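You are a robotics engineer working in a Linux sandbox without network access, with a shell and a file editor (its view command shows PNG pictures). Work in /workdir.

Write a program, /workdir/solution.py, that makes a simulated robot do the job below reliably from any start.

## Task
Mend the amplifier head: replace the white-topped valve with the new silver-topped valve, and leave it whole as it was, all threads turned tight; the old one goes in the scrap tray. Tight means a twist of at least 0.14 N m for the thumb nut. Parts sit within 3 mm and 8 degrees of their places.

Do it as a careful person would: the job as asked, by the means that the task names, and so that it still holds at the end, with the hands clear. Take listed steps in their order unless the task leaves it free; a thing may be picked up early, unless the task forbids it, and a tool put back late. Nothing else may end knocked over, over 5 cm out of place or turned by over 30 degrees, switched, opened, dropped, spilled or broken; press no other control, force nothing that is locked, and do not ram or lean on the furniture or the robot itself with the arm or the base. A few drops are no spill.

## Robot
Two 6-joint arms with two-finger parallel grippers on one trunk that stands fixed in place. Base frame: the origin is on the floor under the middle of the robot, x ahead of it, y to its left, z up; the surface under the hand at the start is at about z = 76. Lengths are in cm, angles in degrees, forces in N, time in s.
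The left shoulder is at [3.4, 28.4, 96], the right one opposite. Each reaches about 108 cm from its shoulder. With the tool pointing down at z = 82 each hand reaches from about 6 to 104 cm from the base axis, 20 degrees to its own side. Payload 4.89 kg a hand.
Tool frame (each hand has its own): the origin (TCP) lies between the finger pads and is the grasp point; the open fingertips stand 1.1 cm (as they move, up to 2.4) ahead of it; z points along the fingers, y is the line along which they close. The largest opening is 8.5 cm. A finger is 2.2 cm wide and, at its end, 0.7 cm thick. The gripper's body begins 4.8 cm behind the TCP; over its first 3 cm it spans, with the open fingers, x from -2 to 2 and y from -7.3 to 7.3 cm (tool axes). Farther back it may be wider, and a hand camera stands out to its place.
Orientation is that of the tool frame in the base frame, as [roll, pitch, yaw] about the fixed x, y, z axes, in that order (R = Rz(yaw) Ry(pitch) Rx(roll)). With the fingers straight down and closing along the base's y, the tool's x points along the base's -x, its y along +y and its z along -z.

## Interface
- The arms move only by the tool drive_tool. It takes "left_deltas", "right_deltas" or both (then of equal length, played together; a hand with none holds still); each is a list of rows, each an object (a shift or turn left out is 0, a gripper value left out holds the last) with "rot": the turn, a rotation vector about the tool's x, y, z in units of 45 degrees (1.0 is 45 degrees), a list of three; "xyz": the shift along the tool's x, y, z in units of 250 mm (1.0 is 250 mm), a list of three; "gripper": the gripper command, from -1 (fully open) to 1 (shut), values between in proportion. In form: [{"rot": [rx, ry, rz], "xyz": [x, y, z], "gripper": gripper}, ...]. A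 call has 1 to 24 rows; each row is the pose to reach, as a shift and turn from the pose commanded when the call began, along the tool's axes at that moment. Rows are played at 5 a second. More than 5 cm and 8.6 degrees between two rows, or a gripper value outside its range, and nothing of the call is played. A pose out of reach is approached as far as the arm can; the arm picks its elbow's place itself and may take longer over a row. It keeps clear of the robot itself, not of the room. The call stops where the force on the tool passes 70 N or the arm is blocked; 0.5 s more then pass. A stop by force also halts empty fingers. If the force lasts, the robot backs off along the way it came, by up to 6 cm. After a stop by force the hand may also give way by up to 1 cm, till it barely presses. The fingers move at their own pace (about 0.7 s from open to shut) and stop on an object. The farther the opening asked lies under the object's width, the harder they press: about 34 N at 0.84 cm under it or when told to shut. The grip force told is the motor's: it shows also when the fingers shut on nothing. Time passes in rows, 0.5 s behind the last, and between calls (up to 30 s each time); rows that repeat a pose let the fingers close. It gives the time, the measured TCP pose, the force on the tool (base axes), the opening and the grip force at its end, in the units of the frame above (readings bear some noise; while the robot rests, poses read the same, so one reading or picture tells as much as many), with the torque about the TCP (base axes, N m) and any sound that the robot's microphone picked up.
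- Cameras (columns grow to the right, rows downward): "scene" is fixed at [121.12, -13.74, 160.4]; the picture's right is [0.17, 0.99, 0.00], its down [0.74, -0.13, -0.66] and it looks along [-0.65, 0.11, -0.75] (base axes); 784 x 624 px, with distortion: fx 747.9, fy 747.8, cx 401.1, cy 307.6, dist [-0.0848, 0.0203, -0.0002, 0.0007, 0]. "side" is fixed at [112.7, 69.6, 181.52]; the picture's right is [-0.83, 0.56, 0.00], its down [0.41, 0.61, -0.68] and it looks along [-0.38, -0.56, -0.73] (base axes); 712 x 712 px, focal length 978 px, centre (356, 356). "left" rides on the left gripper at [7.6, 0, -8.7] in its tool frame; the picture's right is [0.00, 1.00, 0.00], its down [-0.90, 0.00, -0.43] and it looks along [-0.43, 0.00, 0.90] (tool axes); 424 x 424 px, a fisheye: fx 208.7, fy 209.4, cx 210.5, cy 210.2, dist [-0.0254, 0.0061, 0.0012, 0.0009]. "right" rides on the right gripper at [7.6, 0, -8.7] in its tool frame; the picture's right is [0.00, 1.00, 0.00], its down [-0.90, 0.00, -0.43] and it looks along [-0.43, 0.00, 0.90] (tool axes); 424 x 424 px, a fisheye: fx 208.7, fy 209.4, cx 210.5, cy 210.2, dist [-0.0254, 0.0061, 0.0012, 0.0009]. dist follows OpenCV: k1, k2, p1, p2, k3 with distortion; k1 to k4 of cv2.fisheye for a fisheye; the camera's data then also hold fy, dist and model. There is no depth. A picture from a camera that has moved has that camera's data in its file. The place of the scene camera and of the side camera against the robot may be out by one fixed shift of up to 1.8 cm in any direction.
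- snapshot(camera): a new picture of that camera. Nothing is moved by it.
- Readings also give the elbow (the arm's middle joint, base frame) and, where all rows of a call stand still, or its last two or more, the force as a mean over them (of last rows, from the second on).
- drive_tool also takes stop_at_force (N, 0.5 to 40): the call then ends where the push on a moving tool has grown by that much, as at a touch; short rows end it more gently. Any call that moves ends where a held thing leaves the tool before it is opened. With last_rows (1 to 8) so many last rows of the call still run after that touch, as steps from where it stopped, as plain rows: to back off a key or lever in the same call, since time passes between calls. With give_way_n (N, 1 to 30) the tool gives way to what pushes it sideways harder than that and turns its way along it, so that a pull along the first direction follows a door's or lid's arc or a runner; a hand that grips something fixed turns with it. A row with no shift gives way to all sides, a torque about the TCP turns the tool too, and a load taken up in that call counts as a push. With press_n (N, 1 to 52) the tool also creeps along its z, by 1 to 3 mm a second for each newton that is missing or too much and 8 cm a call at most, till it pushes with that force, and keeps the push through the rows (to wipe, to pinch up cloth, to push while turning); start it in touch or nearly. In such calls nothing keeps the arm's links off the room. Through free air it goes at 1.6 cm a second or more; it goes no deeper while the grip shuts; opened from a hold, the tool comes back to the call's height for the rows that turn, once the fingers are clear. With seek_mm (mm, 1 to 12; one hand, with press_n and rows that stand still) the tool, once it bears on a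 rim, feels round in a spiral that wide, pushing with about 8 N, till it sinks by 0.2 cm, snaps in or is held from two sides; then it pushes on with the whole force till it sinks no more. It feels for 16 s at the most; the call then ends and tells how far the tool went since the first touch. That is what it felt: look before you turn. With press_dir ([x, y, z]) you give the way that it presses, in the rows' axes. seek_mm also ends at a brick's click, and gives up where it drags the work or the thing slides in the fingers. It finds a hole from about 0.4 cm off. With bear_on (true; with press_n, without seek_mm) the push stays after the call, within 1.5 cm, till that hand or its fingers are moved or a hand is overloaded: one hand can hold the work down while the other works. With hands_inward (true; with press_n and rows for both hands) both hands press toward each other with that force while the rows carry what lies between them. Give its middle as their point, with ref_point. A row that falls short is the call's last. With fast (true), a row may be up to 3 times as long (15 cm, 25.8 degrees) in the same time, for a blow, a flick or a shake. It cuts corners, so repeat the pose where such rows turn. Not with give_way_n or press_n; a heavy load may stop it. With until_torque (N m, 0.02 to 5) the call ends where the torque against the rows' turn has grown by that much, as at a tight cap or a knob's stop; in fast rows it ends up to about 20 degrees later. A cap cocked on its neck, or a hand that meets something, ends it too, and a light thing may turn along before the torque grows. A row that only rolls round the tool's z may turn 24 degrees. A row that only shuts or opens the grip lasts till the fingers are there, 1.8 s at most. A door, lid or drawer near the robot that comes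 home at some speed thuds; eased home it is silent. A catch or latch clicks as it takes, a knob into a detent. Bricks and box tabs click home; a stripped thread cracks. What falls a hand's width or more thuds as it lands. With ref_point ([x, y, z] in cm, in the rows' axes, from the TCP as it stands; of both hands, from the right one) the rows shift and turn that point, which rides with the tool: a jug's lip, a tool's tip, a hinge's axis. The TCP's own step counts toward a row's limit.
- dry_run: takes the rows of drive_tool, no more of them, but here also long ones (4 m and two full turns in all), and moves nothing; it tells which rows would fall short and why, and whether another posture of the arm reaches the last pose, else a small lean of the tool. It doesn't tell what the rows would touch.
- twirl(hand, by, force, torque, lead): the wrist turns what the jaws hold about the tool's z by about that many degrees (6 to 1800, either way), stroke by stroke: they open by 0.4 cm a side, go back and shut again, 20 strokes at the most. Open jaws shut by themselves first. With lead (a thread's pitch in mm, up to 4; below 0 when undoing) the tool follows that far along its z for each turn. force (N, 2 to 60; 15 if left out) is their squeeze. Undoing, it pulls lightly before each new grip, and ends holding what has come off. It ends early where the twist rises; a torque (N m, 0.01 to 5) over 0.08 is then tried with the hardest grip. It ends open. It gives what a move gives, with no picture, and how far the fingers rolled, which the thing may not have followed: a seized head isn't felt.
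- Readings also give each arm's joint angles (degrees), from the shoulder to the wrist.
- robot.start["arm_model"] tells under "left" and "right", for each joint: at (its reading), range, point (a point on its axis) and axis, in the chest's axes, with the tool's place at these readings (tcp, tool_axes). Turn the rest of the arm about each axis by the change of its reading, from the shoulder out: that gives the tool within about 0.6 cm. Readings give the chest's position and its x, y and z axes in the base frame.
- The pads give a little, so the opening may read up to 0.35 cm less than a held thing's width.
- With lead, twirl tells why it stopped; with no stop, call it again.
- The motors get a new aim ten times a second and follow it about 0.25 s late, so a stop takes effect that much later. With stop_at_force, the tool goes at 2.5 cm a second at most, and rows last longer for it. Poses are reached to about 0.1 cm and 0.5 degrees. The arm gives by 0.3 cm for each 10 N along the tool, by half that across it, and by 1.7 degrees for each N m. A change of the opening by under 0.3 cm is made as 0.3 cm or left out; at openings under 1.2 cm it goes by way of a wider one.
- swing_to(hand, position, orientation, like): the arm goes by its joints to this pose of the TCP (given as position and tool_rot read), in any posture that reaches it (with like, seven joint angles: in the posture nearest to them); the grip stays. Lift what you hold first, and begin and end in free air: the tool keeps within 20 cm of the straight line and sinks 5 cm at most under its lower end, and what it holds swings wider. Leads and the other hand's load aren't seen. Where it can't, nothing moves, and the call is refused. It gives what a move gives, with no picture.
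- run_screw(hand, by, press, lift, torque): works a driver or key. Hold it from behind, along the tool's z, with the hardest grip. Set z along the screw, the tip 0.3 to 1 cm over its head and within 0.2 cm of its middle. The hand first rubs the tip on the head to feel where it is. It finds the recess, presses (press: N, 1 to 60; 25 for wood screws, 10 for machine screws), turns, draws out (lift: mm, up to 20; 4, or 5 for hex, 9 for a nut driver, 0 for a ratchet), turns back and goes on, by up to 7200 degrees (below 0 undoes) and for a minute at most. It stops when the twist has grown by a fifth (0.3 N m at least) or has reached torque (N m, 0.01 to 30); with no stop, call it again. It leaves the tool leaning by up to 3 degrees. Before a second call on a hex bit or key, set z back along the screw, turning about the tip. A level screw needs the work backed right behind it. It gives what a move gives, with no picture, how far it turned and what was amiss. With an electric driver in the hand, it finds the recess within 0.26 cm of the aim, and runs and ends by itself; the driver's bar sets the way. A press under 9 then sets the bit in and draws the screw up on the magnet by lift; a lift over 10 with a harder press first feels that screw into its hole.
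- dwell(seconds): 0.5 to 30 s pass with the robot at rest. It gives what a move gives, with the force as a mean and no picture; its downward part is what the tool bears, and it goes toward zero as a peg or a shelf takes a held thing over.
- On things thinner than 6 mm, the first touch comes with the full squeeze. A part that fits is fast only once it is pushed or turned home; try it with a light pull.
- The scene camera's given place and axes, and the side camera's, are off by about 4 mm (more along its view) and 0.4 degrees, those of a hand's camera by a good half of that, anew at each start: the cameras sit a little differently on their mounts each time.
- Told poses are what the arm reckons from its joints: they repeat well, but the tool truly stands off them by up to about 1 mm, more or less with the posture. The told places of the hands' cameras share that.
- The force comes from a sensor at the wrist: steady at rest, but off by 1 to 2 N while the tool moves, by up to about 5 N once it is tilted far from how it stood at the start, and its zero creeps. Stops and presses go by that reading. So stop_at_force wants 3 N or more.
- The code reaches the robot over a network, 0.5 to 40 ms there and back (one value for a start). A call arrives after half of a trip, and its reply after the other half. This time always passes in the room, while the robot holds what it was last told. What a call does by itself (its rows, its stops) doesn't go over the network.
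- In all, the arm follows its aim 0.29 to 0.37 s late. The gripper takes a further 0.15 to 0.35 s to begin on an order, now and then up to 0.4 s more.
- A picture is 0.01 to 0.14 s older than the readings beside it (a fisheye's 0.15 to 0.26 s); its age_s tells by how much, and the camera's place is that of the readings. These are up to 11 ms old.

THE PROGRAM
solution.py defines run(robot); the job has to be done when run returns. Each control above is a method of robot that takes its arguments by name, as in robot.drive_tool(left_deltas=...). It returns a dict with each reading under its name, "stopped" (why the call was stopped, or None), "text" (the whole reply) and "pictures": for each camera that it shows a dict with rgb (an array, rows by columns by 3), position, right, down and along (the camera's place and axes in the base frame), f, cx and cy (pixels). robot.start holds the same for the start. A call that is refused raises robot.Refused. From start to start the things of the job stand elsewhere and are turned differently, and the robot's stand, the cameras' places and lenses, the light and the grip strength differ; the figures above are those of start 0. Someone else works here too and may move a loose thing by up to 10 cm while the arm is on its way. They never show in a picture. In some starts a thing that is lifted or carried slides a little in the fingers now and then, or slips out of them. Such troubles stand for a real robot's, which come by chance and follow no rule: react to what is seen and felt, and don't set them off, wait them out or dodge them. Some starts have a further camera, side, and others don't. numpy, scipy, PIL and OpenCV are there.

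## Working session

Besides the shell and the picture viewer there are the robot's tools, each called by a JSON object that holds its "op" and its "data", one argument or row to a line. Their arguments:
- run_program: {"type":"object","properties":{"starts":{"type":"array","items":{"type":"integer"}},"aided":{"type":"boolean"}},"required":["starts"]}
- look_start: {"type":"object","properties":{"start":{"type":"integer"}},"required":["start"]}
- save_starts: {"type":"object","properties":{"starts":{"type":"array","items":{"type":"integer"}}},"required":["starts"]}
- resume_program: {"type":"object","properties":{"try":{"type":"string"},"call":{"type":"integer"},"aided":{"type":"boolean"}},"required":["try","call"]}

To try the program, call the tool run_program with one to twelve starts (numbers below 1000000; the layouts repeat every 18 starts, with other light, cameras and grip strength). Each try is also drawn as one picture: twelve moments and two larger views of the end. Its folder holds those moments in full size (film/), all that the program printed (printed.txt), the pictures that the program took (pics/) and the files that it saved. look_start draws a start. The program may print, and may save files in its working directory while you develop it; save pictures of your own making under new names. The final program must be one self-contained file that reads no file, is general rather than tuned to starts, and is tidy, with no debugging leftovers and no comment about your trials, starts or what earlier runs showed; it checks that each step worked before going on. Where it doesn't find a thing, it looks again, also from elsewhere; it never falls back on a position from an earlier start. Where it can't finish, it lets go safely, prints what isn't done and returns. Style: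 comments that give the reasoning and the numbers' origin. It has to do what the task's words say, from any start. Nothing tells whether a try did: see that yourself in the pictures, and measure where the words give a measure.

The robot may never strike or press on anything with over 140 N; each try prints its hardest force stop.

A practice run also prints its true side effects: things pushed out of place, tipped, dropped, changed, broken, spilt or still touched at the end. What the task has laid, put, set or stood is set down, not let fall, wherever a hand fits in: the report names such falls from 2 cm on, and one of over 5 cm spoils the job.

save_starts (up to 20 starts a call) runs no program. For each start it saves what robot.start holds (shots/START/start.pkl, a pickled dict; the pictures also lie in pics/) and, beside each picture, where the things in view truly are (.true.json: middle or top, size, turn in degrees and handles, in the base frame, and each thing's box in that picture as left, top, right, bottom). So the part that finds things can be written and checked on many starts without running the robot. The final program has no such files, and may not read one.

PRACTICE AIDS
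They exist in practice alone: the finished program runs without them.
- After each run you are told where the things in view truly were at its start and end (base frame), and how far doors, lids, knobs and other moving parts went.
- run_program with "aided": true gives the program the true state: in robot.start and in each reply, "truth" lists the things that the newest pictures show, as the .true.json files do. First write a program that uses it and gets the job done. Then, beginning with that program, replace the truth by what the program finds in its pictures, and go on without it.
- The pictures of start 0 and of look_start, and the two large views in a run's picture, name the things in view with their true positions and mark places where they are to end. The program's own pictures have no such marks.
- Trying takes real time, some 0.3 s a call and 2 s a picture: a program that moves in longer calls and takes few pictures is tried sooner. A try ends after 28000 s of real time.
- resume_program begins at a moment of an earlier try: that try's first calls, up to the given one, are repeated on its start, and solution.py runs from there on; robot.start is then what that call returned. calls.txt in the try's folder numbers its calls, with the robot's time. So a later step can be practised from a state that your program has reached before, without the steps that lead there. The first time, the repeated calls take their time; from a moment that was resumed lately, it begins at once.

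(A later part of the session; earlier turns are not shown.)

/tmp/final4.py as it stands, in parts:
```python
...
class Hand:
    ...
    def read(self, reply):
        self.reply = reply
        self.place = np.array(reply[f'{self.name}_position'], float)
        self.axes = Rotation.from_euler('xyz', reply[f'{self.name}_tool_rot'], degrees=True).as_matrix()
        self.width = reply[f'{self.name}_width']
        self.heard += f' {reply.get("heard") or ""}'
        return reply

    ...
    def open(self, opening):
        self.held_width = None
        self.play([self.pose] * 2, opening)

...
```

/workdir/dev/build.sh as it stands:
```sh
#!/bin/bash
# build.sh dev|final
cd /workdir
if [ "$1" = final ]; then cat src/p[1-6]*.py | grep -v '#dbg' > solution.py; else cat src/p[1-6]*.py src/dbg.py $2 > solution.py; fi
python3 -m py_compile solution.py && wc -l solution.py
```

```bash
cd /workdir && dev/build.sh final && grep -c dbg solution.py; awk 'length>120' solution.py | wc -l; wc -l solution.py; python3 -c "import ast;ast.parse(open('solution.py').read())" && diff /tmp/final4.py solution.py; grep -n -i "open(\|truth\|pickle\|imwrite\|start [0-9]" solution.py
```

```text
1751 solution.py
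0
0
1751 solution.py
837c837,838
<         return min(self.width + 1.6, WIDE_OPEN)
---
>         perched = self.thing.shape is CAGE and self.thing.place[2] > DECK_TOP + 0.3      # then it may tilt either way
>         return WIDE_OPEN if perched else min(self.width + 1.6, WIDE_OPEN)
1212c1213,1214
<         if seen.score > 0.85 * sign.least and gap(seen.place, thing.place) < 1.2 and abs(twist) < 15:
---
>         slack = 1.2 if self.misses < 3 else 2.5      # one that is seen elsewhere time and again lies aslant
>         if seen.score > 0.85 * sign.least and gap(seen.place, thing.place) < slack and abs(twist) < 15:
1445,1446d1446
<     # ---- the nuts
< 
1448c1448
<         """A nut that is found over a stud has fallen onto it: feel how far."""
---
>         """A cage or a nut that is found over the studs has fallen onto them: feel how far."""
1449a1450,1451
>         if thing.shape is CAGE and gap(thing.place, self.amp.place) < 3.5:       # farther off, it is beside the valves
>             thing = self.things[name] = self.square_cage(thing)
1456a1459,1460
>     # ---- the nuts
> 
1566a1571,1591
> 
>     def square_cage(self, lid):
>         """Stand the cage upright where it has slipped back over the valves. Returns it as it then rests.
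> 
>         It may lean on them, and a grip where its lid is would then lever them out. So the open fingers
>         go round the lid and bring it over the seat before they close in.
>         """
>         seat = self.cage_seat(self.right)
>         along, aside, _ = (lid.place - seat.place) @ turn('z', seat.yaw)
>         hold = next(self.holds('cage', seat, LEANS), None)
>         if hold is None:
>             raise Stuck('the cage lies where the fingers do not fit')
>         hand = self.use(hold.hand)
>         entry = hold.pose.shifted(0.75 * aside * heading(seat.yaw + 90))     # the fingertips end a quarter way down it
>         hand.travel(hand.in_reach(entry.back(6)))
>         hand.feel(entry, force=6.0, step=0.4)
>         hand.feel(hold.pose.at(hand.pose.place[2]), force=6.0)
>         hand.open(CAGE_WIDTH + 0.3)
>         hand.release(WIDE_OPEN)
>         high = np.clip(self.feel_cage(hand) - self.cage_height[hand], 0.0, 2 * ON_TIPS)
>         return Thing(CAGE, seat.point([along, 0, high]), lid.yaw - wrap(lid.yaw - seat.yaw, 180), seated=True)
788:    def open(self, opening):
801:        self.open(opening)
1234:        hand.open(hold.opening)
1436:        hand.open(opening)
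1469:            hand.open(3.2)
1481:        hand.open(3.6)
1555:        hand.open(3.6)
1588:        hand.open(CAGE_WIDTH + 0.3)
```

{"op": "run_program", "data": {
  "starts": [239,240,241,242,243,244,245,246,247,248,249,250],
  "aided": false
}}

```text
start 239: the program ran to its end; ended at 1042 s after 426 calls; force stops 0; side effects: none; picture: runs/088_start239/film.png
truly, at the start (base frame, cm): valve cage middle [73.5, 0.0, 85.0], turned -90.0 degrees; silver-topped valve middle [73.5, 2.2, 84.2], turned -90.0 degrees; silver-topped valve middle [74.0, 32.5, 77.5], turned -36.0 degrees; thumb nut middle [73.5, 5.4, 89.5], turned -90.0 degrees; thumb nut middle [73.5, -5.4, 89.5], turned -90.0 degrees; white-topped valve middle [73.5, -2.2, 84.2], turned -90.0 degrees; scrap top [66.3, -24.6, 76.4], turned -115.0 degrees; valve holder middle [74.0, 23.5, 77.0], turned -90.0 degrees; amp head middle [72.8, 0.0, 83.1], turned -90.0 degrees; scrap tray middle [66.3, -24.6, 77.4], turned -115.0 degrees
truly, at the end (base frame, cm): valve cage middle [73.5, -0.1, 85.0], turned -89.0 degrees; silver-topped valve middle [73.5, 2.2, 84.2], turned -90.0 degrees; silver-topped valve middle [73.5, -2.2, 84.2], turned -38.0 degrees; thumb nut middle [73.5, 5.4, 89.5], turned -139.0 degrees; thumb nut middle [73.5, -5.4, 89.5], turned -76.0 degrees; white-topped valve middle [67.0, -25.5, 77.9], turned -36.0 degrees; scrap top [66.3, -24.6, 76.4], turned -115.0 degrees; scrap tray middle [66.3, -24.6, 77.4], turned -115.0 degrees
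Done: the new valve is home, the old one is in the tray, and both nuts are tight.

start 240: the program ran to its end; ended at 1012 s after 426 calls; force stops 0; side effects: none; picture: runs/088_start240/film.png
truly, at the start (base frame, cm): valve cage middle [63.5, 0.0, 85.0], turned -90.0 degrees; silver-topped valve middle [63.5, 2.2, 84.2], turned -90.0 degrees; silver-topped valve middle [70.0, 29.0, 77.6], turned -145.0 degrees; thumb nut middle [63.5, 5.4, 89.5], turned -90.0 degrees; thumb nut middle [63.5, -5.4, 89.5], turned -90.0 degrees; white-topped valve middle [63.5, -2.2, 84.2], turned -90.0 degrees; scrap top [55.8, -26.4, 76.4], turned -74.0 degrees; valve holder middle [64.0, 23.5, 77.0], turned -90.0 degrees; scrap tray middle [55.8, -26.4, 77.4], turned -74.0 degrees
truly, at the end (base frame, cm): valve cage middle [63.5, -0.1, 85.0], turned -90.0 degrees; silver-topped valve middle [63.5, 2.2, 84.2], turned -90.0 degrees; silver-topped valve middle [63.5, -2.2, 84.2], turned 173.0 degrees; thumb nut middle [63.5, 5.4, 89.5], turned -141.0 degrees; thumb nut middle [63.5, -5.4, 89.5], turned -52.0 degrees; white-topped valve middle [55.4, -26.2, 78.0], turned 176.0 degrees; scrap top [55.8, -26.4, 76.4], turned -74.0 degrees; scrap tray middle [55.8, -26.4, 77.4], turned -74.0 degrees; valve holder middle [64.0, 23.5, 77.0], turned -90.0 degrees
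Done: the new valve is home, the old one is in the tray, and both nuts are tight.

start 241: the program ran to its end; ended at 1024 s after 410 calls; force stops 0; side effects: none; picture: runs/088_start241/film.png
truly, at the start (base frame, cm): valve cage middle [63.5, 0.0, 85.0], turned -90.0 degrees; silver-topped valve middle [63.5, 2.2, 84.2], turned -90.0 degrees; silver-topped valve middle [53.4, 23.0, 77.5], turned 172.0 degrees; thumb nut middle [63.5, 5.4, 89.5], turned -90.0 degrees; thumb nut middle [63.5, -5.4, 89.5], turned -90.0 degrees; white-topped valve middle [63.5, -2.2, 84.2], turned -90.0 degrees; scrap top [69.6, -28.9, 76.4], turned -87.0 degrees; valve holder middle [59.8, 26.5, 77.0], turned -95.0 degrees; amp head middle [62.8, 0.0, 83.1], turned -90.0 degrees
truly, at the end (base frame, cm): valve cage middle [63.5, -0.1, 85.0], turned -90.0 degrees; silver-topped valve middle [63.5, 2.2, 84.2], turned -90.0 degrees; silver-topped valve middle [63.5, -2.2, 84.2], turned 173.0 degrees; thumb nut middle [63.5, 5.4, 89.5], turned -77.0 degrees; thumb nut middle [63.5, -5.4, 89.5], turned -112.0 degrees; white-topped valve middle [69.5, -29.4, 78.0], turned -163.0 degrees; scrap top [69.6, -28.9, 76.4], turned -87.0 degrees; valve holder middle [59.8, 26.5, 77.0], turned -95.0 degrees; scrap tray middle [69.6, -28.9, 77.4], turned -87.0 degrees
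Done: the new valve is home, the old one is in the tray, and both nuts are tight.

start 242: the program ran to its end; ended at 1062 s after 427 calls; force stops 0; side effects: none; picture: runs/088_start242/film.png
truly, at the start (base frame, cm): valve cage middle [78.5, -5.0, 85.0], turned -90.0 degrees; silver-topped valve middle [78.5, -2.8, 84.2], turned -90.0 degrees; silver-topped valve middle [70.6, 14.4, 77.6], turned 157.0 degrees; thumb nut middle [78.5, 0.4, 89.5], turned -90.0 degrees; thumb nut middle [78.5, -10.4, 89.5], turned -90.0 degrees; white-topped valve middle [78.5, -7.2, 84.2], turned -90.0 degrees; scrap top [77.0, -31.3, 76.4], turned -71.0 degrees
truly, at the end (base frame, cm): valve cage middle [78.5, -4.9, 85.0], turned -90.0 degrees; silver-topped valve middle [78.5, -2.8, 84.2], turned -90.0 degrees; silver-topped valve middle [78.5, -7.2, 84.2], turned -42.0 degrees; thumb nut middle [78.5, 0.4, 89.5], turned -48.0 degrees; thumb nut middle [78.5, -10.4, 89.5], turned 159.0 degrees; white-topped valve middle [76.3, -32.1, 77.9], turned -159.0 degrees; scrap top [77.0, -31.3, 76.4], turned -71.0 degrees
Done: the new valve is home, the old one is in the tray, and both nuts are tight.

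start 243: the program ran to its end; ended at 1128 s after 445 calls; force stops 0; side effects: none; picture: runs/088_start243/film.png
truly, at the start (base frame, cm): valve cage middle [78.5, -5.0, 85.0], turned -90.0 degrees; silver-topped valve middle [78.5, -2.8, 84.2], turned -90.0 degrees; silver-topped valve middle [84.1, 20.7, 77.6], turned -179.0 degrees; thumb nut middle [78.5, 0.4, 89.5], turned -90.0 degrees; thumb nut middle [78.5, -10.4, 89.5], turned -90.0 degrees; white-topped valve middle [78.5, -7.2, 84.2], turned -90.0 degrees; scrap top [82.9, -27.8, 76.4], turned -88.0 degrees; valve holder middle [76.7, 15.5, 77.0], turned -110.0 degrees; amp head middle [77.8, -5.0, 83.1], turned -90.0 degrees
truly, at the end (base frame, cm): valve cage middle [78.5, -5.0, 85.0], turned -90.0 degrees; silver-topped valve middle [78.5, -2.8, 84.2], turned -90.0 degrees; silver-topped valve middle [78.5, -7.2, 84.2], turned 179.0 degrees; thumb nut middle [78.5, 0.4, 89.5], turned -140.0 degrees; thumb nut middle [78.5, -10.4, 89.5], turned 109.0 degrees; white-topped valve middle [83.3, -28.1, 78.0], turned -13.0 degrees; scrap top [82.9, -27.8, 76.4], turned -88.0 degrees
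Done: the new valve is home, the old one is in the tray, and both nuts are tight.

start 244: the program ran to its end; ended at 1161 s after 463 calls; force stops 0; side effects: none; picture: runs/088_start244/film.png
truly, at the start (base frame, cm): valve cage middle [78.5, 5.0, 85.0], turned -90.0 degrees; silver-topped valve middle [78.5, 7.2, 84.2], turned -90.0 degrees; silver-topped valve middle [80.9, 25.4, 77.5], turned -171.0 degrees; thumb nut middle [78.5, 10.4, 89.5], turned -90.0 degrees; thumb nut middle [78.5, -0.4, 89.5], turned -90.0 degrees; white-topped valve middle [78.5, 2.8, 84.2], turned -90.0 degrees; scrap top [75.5, -22.1, 76.4], turned -87.0 degrees; valve holder middle [76.4, 31.1, 77.0], turned -105.0 degrees
truly, at the end (base frame, cm): valve cage middle [78.5, 5.0, 85.0], turned -90.0 degrees; silver-topped valve middle [78.5, 7.2, 84.2], turned -90.0 degrees; silver-topped valve middle [78.5, 2.8, 84.2], turned -49.0 degrees; thumb nut middle [78.5, 10.4, 89.5], turned -62.0 degrees; thumb nut middle [78.5, -0.4, 89.5], turned -98.0 degrees; white-topped valve middle [76.5, -22.6, 77.9], turned -6.0 degrees; scrap top [75.5, -22.1, 76.4], turned -87.0 degrees
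Done: the new valve is home, the old one is in the tray, and both nuts are tight.

start 245: the program ran to its end; ended at 1122 s after 465 calls; force stops 0; side effects: none; picture: runs/088_start245/film.png
truly, at the start (base frame, cm): valve cage middle [83.5, -5.0, 85.0], turned -90.0 degrees; silver-topped valve middle [83.5, -2.8, 84.2], turned -90.0 degrees; silver-topped valve middle [75.3, 17.6, 77.5], turned -165.0 degrees; thumb nut middle [83.5, 0.4, 89.5], turned -90.0 degrees; thumb nut middle [83.5, -10.4, 89.5], turned -90.0 degrees; white-topped valve middle [83.5, -7.2, 84.2], turned -90.0 degrees; scrap top [88.7, -31.6, 76.4], turned -81.0 degrees; valve holder middle [84.0, 18.5, 77.0], turned -90.0 degrees
truly, at the end (base frame, cm): valve cage middle [83.4, -5.1, 85.0], turned -90.0 degrees; silver-topped valve middle [83.5, -2.8, 84.2], turned -90.0 degrees; silver-topped valve middle [83.5, -7.2, 84.2], turned -17.0 degrees; thumb nut middle [83.5, 0.4, 89.5], turned -4.0 degrees; thumb nut middle [83.5, -10.4, 89.5], turned -102.0 degrees; white-topped valve middle [88.1, -31.9, 78.0], turned -173.0 degrees; scrap top [88.7, -31.6, 76.4], turned -81.0 degrees
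truly, parts that move: amp volume knob turns from 0 (shut) to 300 (open) degrees: 0 at the start, 0 to 0 on the way, 0 at the end; polisher switch turns from -24 (shut) to 24 (open) degrees: -24 at the start, -24 to -24 on the way, -24 at the end
Done: the new valve is home, the old one is in the tray, and both nuts are tight.

start 246: the program ran to its end; ended at 1107 s after 464 calls; force stops 0; side effects: none; picture: runs/088_start246/film.png
truly, at the start (base frame, cm): valve cage middle [68.5, 10.0, 85.0], turned -90.0 degrees; silver-topped valve middle [68.5, 12.2, 84.2], turned -90.0 degrees; silver-topped valve middle [70.5, 42.0, 77.6], turned 136.0 degrees; thumb nut middle [68.5, 15.4, 89.5], turned -90.0 degrees; thumb nut middle [68.5, 4.6, 89.5], turned -90.0 degrees; white-topped valve middle [68.5, 7.8, 84.2], turned -90.0 degrees; scrap top [62.7, -17.8, 76.4], turned -62.0 degrees; valve holder middle [69.0, 33.5, 77.0], turned -90.0 degrees; scrap tray middle [62.7, -17.8, 77.4], turned -62.0 degrees
truly, at the end (base frame, cm): valve cage middle [68.5, 10.0, 85.0], turned -90.0 degrees; silver-topped valve middle [68.5, 12.2, 84.2], turned -90.0 degrees; silver-topped valve middle [68.5, 7.8, 84.2], turned -159.0 degrees; thumb nut middle [68.5, 15.4, 89.5], turned -50.0 degrees; thumb nut middle [68.5, 4.6, 89.5], turned -114.0 degrees; white-topped valve middle [62.6, -18.4, 78.0], turned -143.0 degrees; scrap top [62.7, -17.8, 76.4], turned -62.0 degrees; valve holder middle [69.0, 33.5, 77.0], turned -90.0 degrees
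Done: the new valve is home, the old one is in the tray, and both nuts are tight.

start 247: the program ran to its end; ended at 1075 s after 447 calls; force stops 0; side effects: none; picture: runs/088_start247/film.png
truly, at the start (base frame, cm): valve cage middle [68.5, 5.0, 85.0], turned -90.0 degrees; silver-topped valve middle [68.5, 7.2, 84.2], turned -90.0 degrees; silver-topped valve middle [64.1, 37.6, 77.6], turned 127.0 degrees; thumb nut middle [68.5, 10.4, 89.5], turned -90.0 degrees; thumb nut middle [68.5, -0.4, 89.5], turned -90.0 degrees; white-topped valve middle [68.5, 2.8, 84.2], turned -90.0 degrees; scrap top [64.7, -19.4, 76.4], turned -60.0 degrees; scrap tray middle [64.7, -19.4, 77.4], turned -60.0 degrees; valve holder middle [68.5, 28.4, 77.0], turned -85.0 degrees; cross screwdriver middle [85.0, -21.0, 77.5], turned -82.0 degrees; flat screwdriver middle [90.5, -21.0, 77.5], turned -86.0 degrees; amp head middle [67.8, 5.0, 83.1], turned -90.0 degrees
truly, at the end (base frame, cm): valve cage middle [68.5, 5.0, 85.0], turned -90.0 degrees; silver-topped valve middle [68.5, 7.2, 84.2], turned -90.0 degrees; silver-topped valve middle [68.5, 2.8, 84.2], turned 115.0 degrees; thumb nut middle [68.5, 10.4, 89.5], turned -3.0 degrees; thumb nut middle [68.5, -0.4, 89.5], turned -98.0 degrees; white-topped valve middle [64.2, -20.5, 77.9], turned -145.0 degrees; scrap top [64.7, -19.4, 76.4], turned -60.0 degrees; valve holder middle [68.5, 28.4, 77.0], turned -85.0 degrees
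Done: the new valve is home, the old one is in the tray, and both nuts are tight.

start 248: the program ran to its end; ended at 1202 s after 481 calls; force stops 0; side effects: none; picture: runs/088_start248/film.png
truly, at the start (base frame, cm): valve cage middle [83.5, 0.0, 85.0], turned -90.0 degrees; silver-topped valve middle [83.5, 2.2, 84.2], turned -90.0 degrees; silver-topped valve middle [85.0, 30.1, 77.6], turned 66.0 degrees; thumb nut middle [83.5, 5.4, 89.5], turned -90.0 degrees; thumb nut middle [83.5, -5.4, 89.5], turned -90.0 degrees; white-topped valve middle [83.5, -2.2, 84.2], turned -90.0 degrees; scrap top [79.6, -27.9, 76.4], turned -80.0 degrees; scrap tray middle [79.6, -27.9, 77.4], turned -80.0 degrees; amp head middle [82.8, 0.0, 83.1], turned -90.0 degrees
truly, at the end (base frame, cm): valve cage middle [83.6, 0.0, 85.0], turned -90.0 degrees; silver-topped valve middle [83.5, 2.2, 84.2], turned -90.0 degrees; silver-topped valve middle [83.5, -2.2, 84.2], turned -38.0 degrees; thumb nut middle [83.5, 5.4, 89.5], turned -6.0 degrees; thumb nut middle [83.5, -5.4, 89.5], turned -126.0 degrees; white-topped valve middle [79.9, -28.2, 78.0], turned -6.0 degrees; scrap top [79.6, -27.9, 76.4], turned -80.0 degrees
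Done: the new valve is home, the old one is in the tray, and both nuts are tight.

start 249: the program ran to its end; ended at 1048 s after 431 calls; force stops 0; side effects: none; picture: runs/088_start249/film.png
truly, at the start (base frame, cm): valve cage middle [73.5, -5.0, 85.0], turned -90.0 degrees; silver-topped valve middle [73.5, -2.8, 84.2], turned -90.0 degrees; silver-topped valve middle [68.9, 18.4, 77.5], turned 158.0 degrees; thumb nut middle [73.5, 0.4, 89.5], turned -90.0 degrees; thumb nut middle [73.5, -10.4, 89.5], turned -90.0 degrees; white-topped valve middle [73.5, -7.2, 84.2], turned -90.0 degrees; scrap top [73.4, -30.2, 76.4], turned -91.0 degrees; scrap tray middle [73.4, -30.2, 77.4], turned -91.0 degrees; amp head middle [72.8, -5.0, 83.1], turned -90.0 degrees
truly, at the end (base frame, cm): valve cage middle [73.5, -5.0, 85.0], turned -90.0 degrees; silver-topped valve middle [73.5, -2.8, 84.2], turned -90.0 degrees; silver-topped valve middle [73.5, -7.2, 84.2], turned -52.0 degrees; thumb nut middle [73.5, 0.4, 89.5], turned -68.0 degrees; thumb nut middle [73.5, -10.4, 89.5], turned -147.0 degrees; white-topped valve middle [73.4, -30.6, 78.0], turned -10.0 degrees; scrap top [73.4, -30.2, 76.4], turned -91.0 degrees; scrap tray middle [73.4, -30.2, 77.4], turned -91.0 degrees
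Done: the new valve is home, the old one is in the tray, and both nuts are tight.

start 250: the program ran to its end; ended at 1057 s after 435 calls; force stops 0; side effects: none; picture: runs/088_start250/film.png
truly, at the start (base frame, cm): valve cage middle [73.5, -5.0, 85.0], turned -90.0 degrees; silver-topped valve middle [73.5, -2.8, 84.2], turned -90.0 degrees; silver-topped valve middle [63.8, 13.2, 77.5], turned -135.0 degrees; thumb nut middle [73.5, 0.4, 89.5], turned -90.0 degrees; thumb nut middle [73.5, -10.4, 89.5], turned -90.0 degrees; white-topped valve middle [73.5, -7.2, 84.2], turned -90.0 degrees; scrap top [66.1, -31.6, 76.4], turned -120.0 degrees; scrap tray middle [66.1, -31.6, 77.4], turned -120.0 degrees; valve holder middle [74.0, 18.5, 77.0], turned -90.0 degrees; amp head middle [72.8, -5.0, 83.1], turned -90.0 degrees
truly, at the end (base frame, cm): valve cage middle [73.5, -5.1, 85.0], turned -90.0 degrees; silver-topped valve middle [73.5, -2.8, 84.2], turned -90.0 degrees; silver-topped valve middle [73.5, -7.2, 84.2], turned -104.0 degrees; thumb nut middle [73.5, 0.4, 89.5], turned -48.0 degrees; thumb nut middle [73.5, -10.4, 89.5], turned -125.0 degrees; white-topped valve middle [66.0, -32.3, 78.0], turned -45.0 degrees; scrap top [66.1, -31.6, 76.4], turned -120.0 degrees; scrap tray middle [66.1, -31.6, 77.4], turned -120.0 degrees
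Done: the new valve is home, the old one is in the tray, and both nuts are tight.
```

View /workdir/runs/088_start248/film.png

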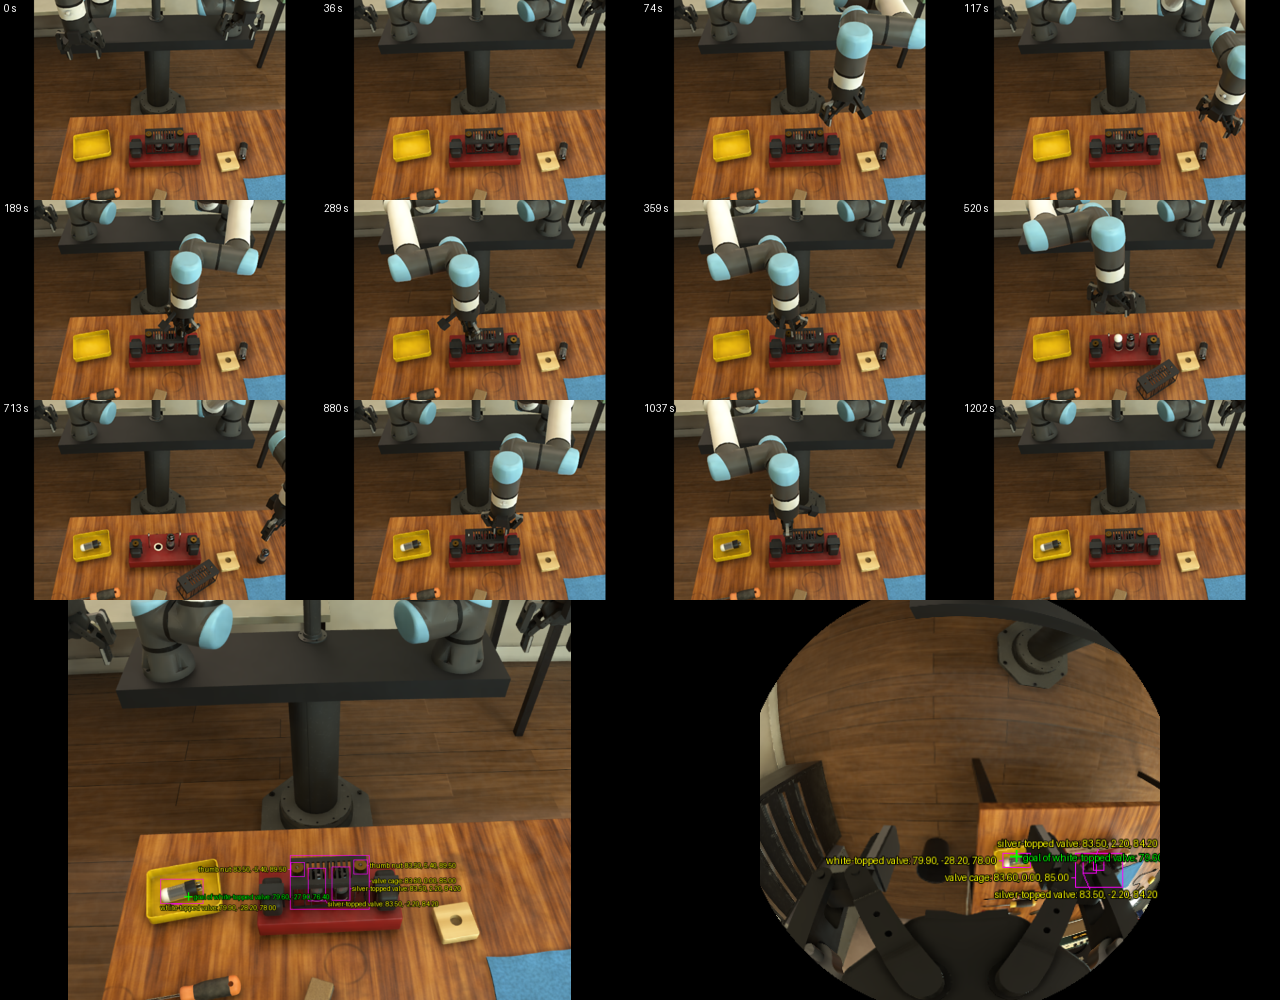

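```bash
cd /workdir && cp solution.py /tmp/final5.py && for s in 239 240 241 242 243 244 245 246 247 248 249 250; do echo "== $s"; cat runs/088_start$s/printed.txt | head -5; done; ls runs/088_start248; tail -25 runs/088_start248/calls.txt | cut -c1-220
```

```text
== 239
Done: the new valve is home, the old one is in the tray, and both nuts are tight.
== 240
Done: the new valve is home, the old one is in the tray, and both nuts are tight.
== 241
Done: the new valve is home, the old one is in the tray, and both nuts are tight.
== 242
Done: the new valve is home, the old one is in the tray, and both nuts are tight.
== 243
Done: the new valve is home, the old one is in the tray, and both nuts are tight.
== 244
Done: the new valve is home, the old one is in the tray, and both nuts are tight.
== 245
Done: the new valve is home, the old one is in the tray, and both nuts are tight.
== 246
Done: the new valve is home, the old one is in the tray, and both nuts are tight.
== 247
Done: the new valve is home, the old one is in the tray, and both nuts are tight.
== 248
Done: the new valve is home, the old one is in the tray, and both nuts are tight.
== 249
Done: the new valve is home, the old one is in the tray, and both nuts are tight.
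== 250
Done: the new valve is home, the old one is in the tray, and both nuts are tight.
calls.txt
film
film.png
pics
printed.txt
solution.py
457 1097.0 s drive_tool
458 1098.5 s drive_tool
459 1102.4 s drive_tool
460 1103.9 s drive_tool
461 1104.8 s drive_tool
462 1108.3 s drive_tool
463 1109.8 s drive_tool
464 1113.7 s drive_tool
465 1115.0 s drive_tool
466 1115.9 s drive_tool
467 1119.4 s drive_tool
468 1120.9 s drive_tool
469 1124.4 s drive_tool
470 1171.7 s twirl
471 1184.3 s twirl
472 1185.4 s drive_tool
473 1186.5 s drive_tool
474 1188.4 s drive_tool
475 1189.5 s drive_tool
476 1193.4 s drive_tool
477 1194.9 s drive_tool
478 1195.8 s drive_tool
479 1196.7 s drive_tool
480 1200.8 s drive_tool
481 1201.9 s drive_tool
```

```bash
cd /workdir && cmp solution.py runs/088_start248/solution.py && echo same; grep -n -i -E "dbg|debug|trial|earlier run|start [0-9]|truth|np\.load|np\.save|imread|TODO" solution.py; grep -n "^import\|^from" solution.py; grep -n -i "tight" solution.py; sed -n '/def tighten/,/^    def /p' solution.py | head -50
```

```text
same
10:import contextlib
11:import copy
12:import itertools
13:from dataclasses import dataclass, replace
14:from functools import cache, cached_property, partial
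16:import cv2
17:import numpy as np
18:from scipy import ndimage, optimize
19:from scipy.spatial.transform import Rotation
4:upright and pushed home, cage on, both nuts on and tight.
1403:TIGHT = 0.22              # N m; half as much again as the task's 0.14
1412:        self.nut_height = {}      # by hand: how the tight nut and the seated cage felt at first
1430:                *((f'tighten the {hand.name} nut', partial(self.nut_on, hand)) for hand in hands)]
1548:        hand.twirl(280, torque=TIGHT)
1552:        # It is tight when a fresh stroke meets the torque at once, and straight when it is as low as it was.
1553:        tries = (hand.twirl(900, torque=TIGHT) for _ in range(6))
1554:        tight = any('torque' in why and rolled < 30 for why, rolled in tries)
1561:        if not tight or high > 0.15:
1748:        print('Done: the new valve is home, the old one is in the tray, and both nuts are tight.')
```

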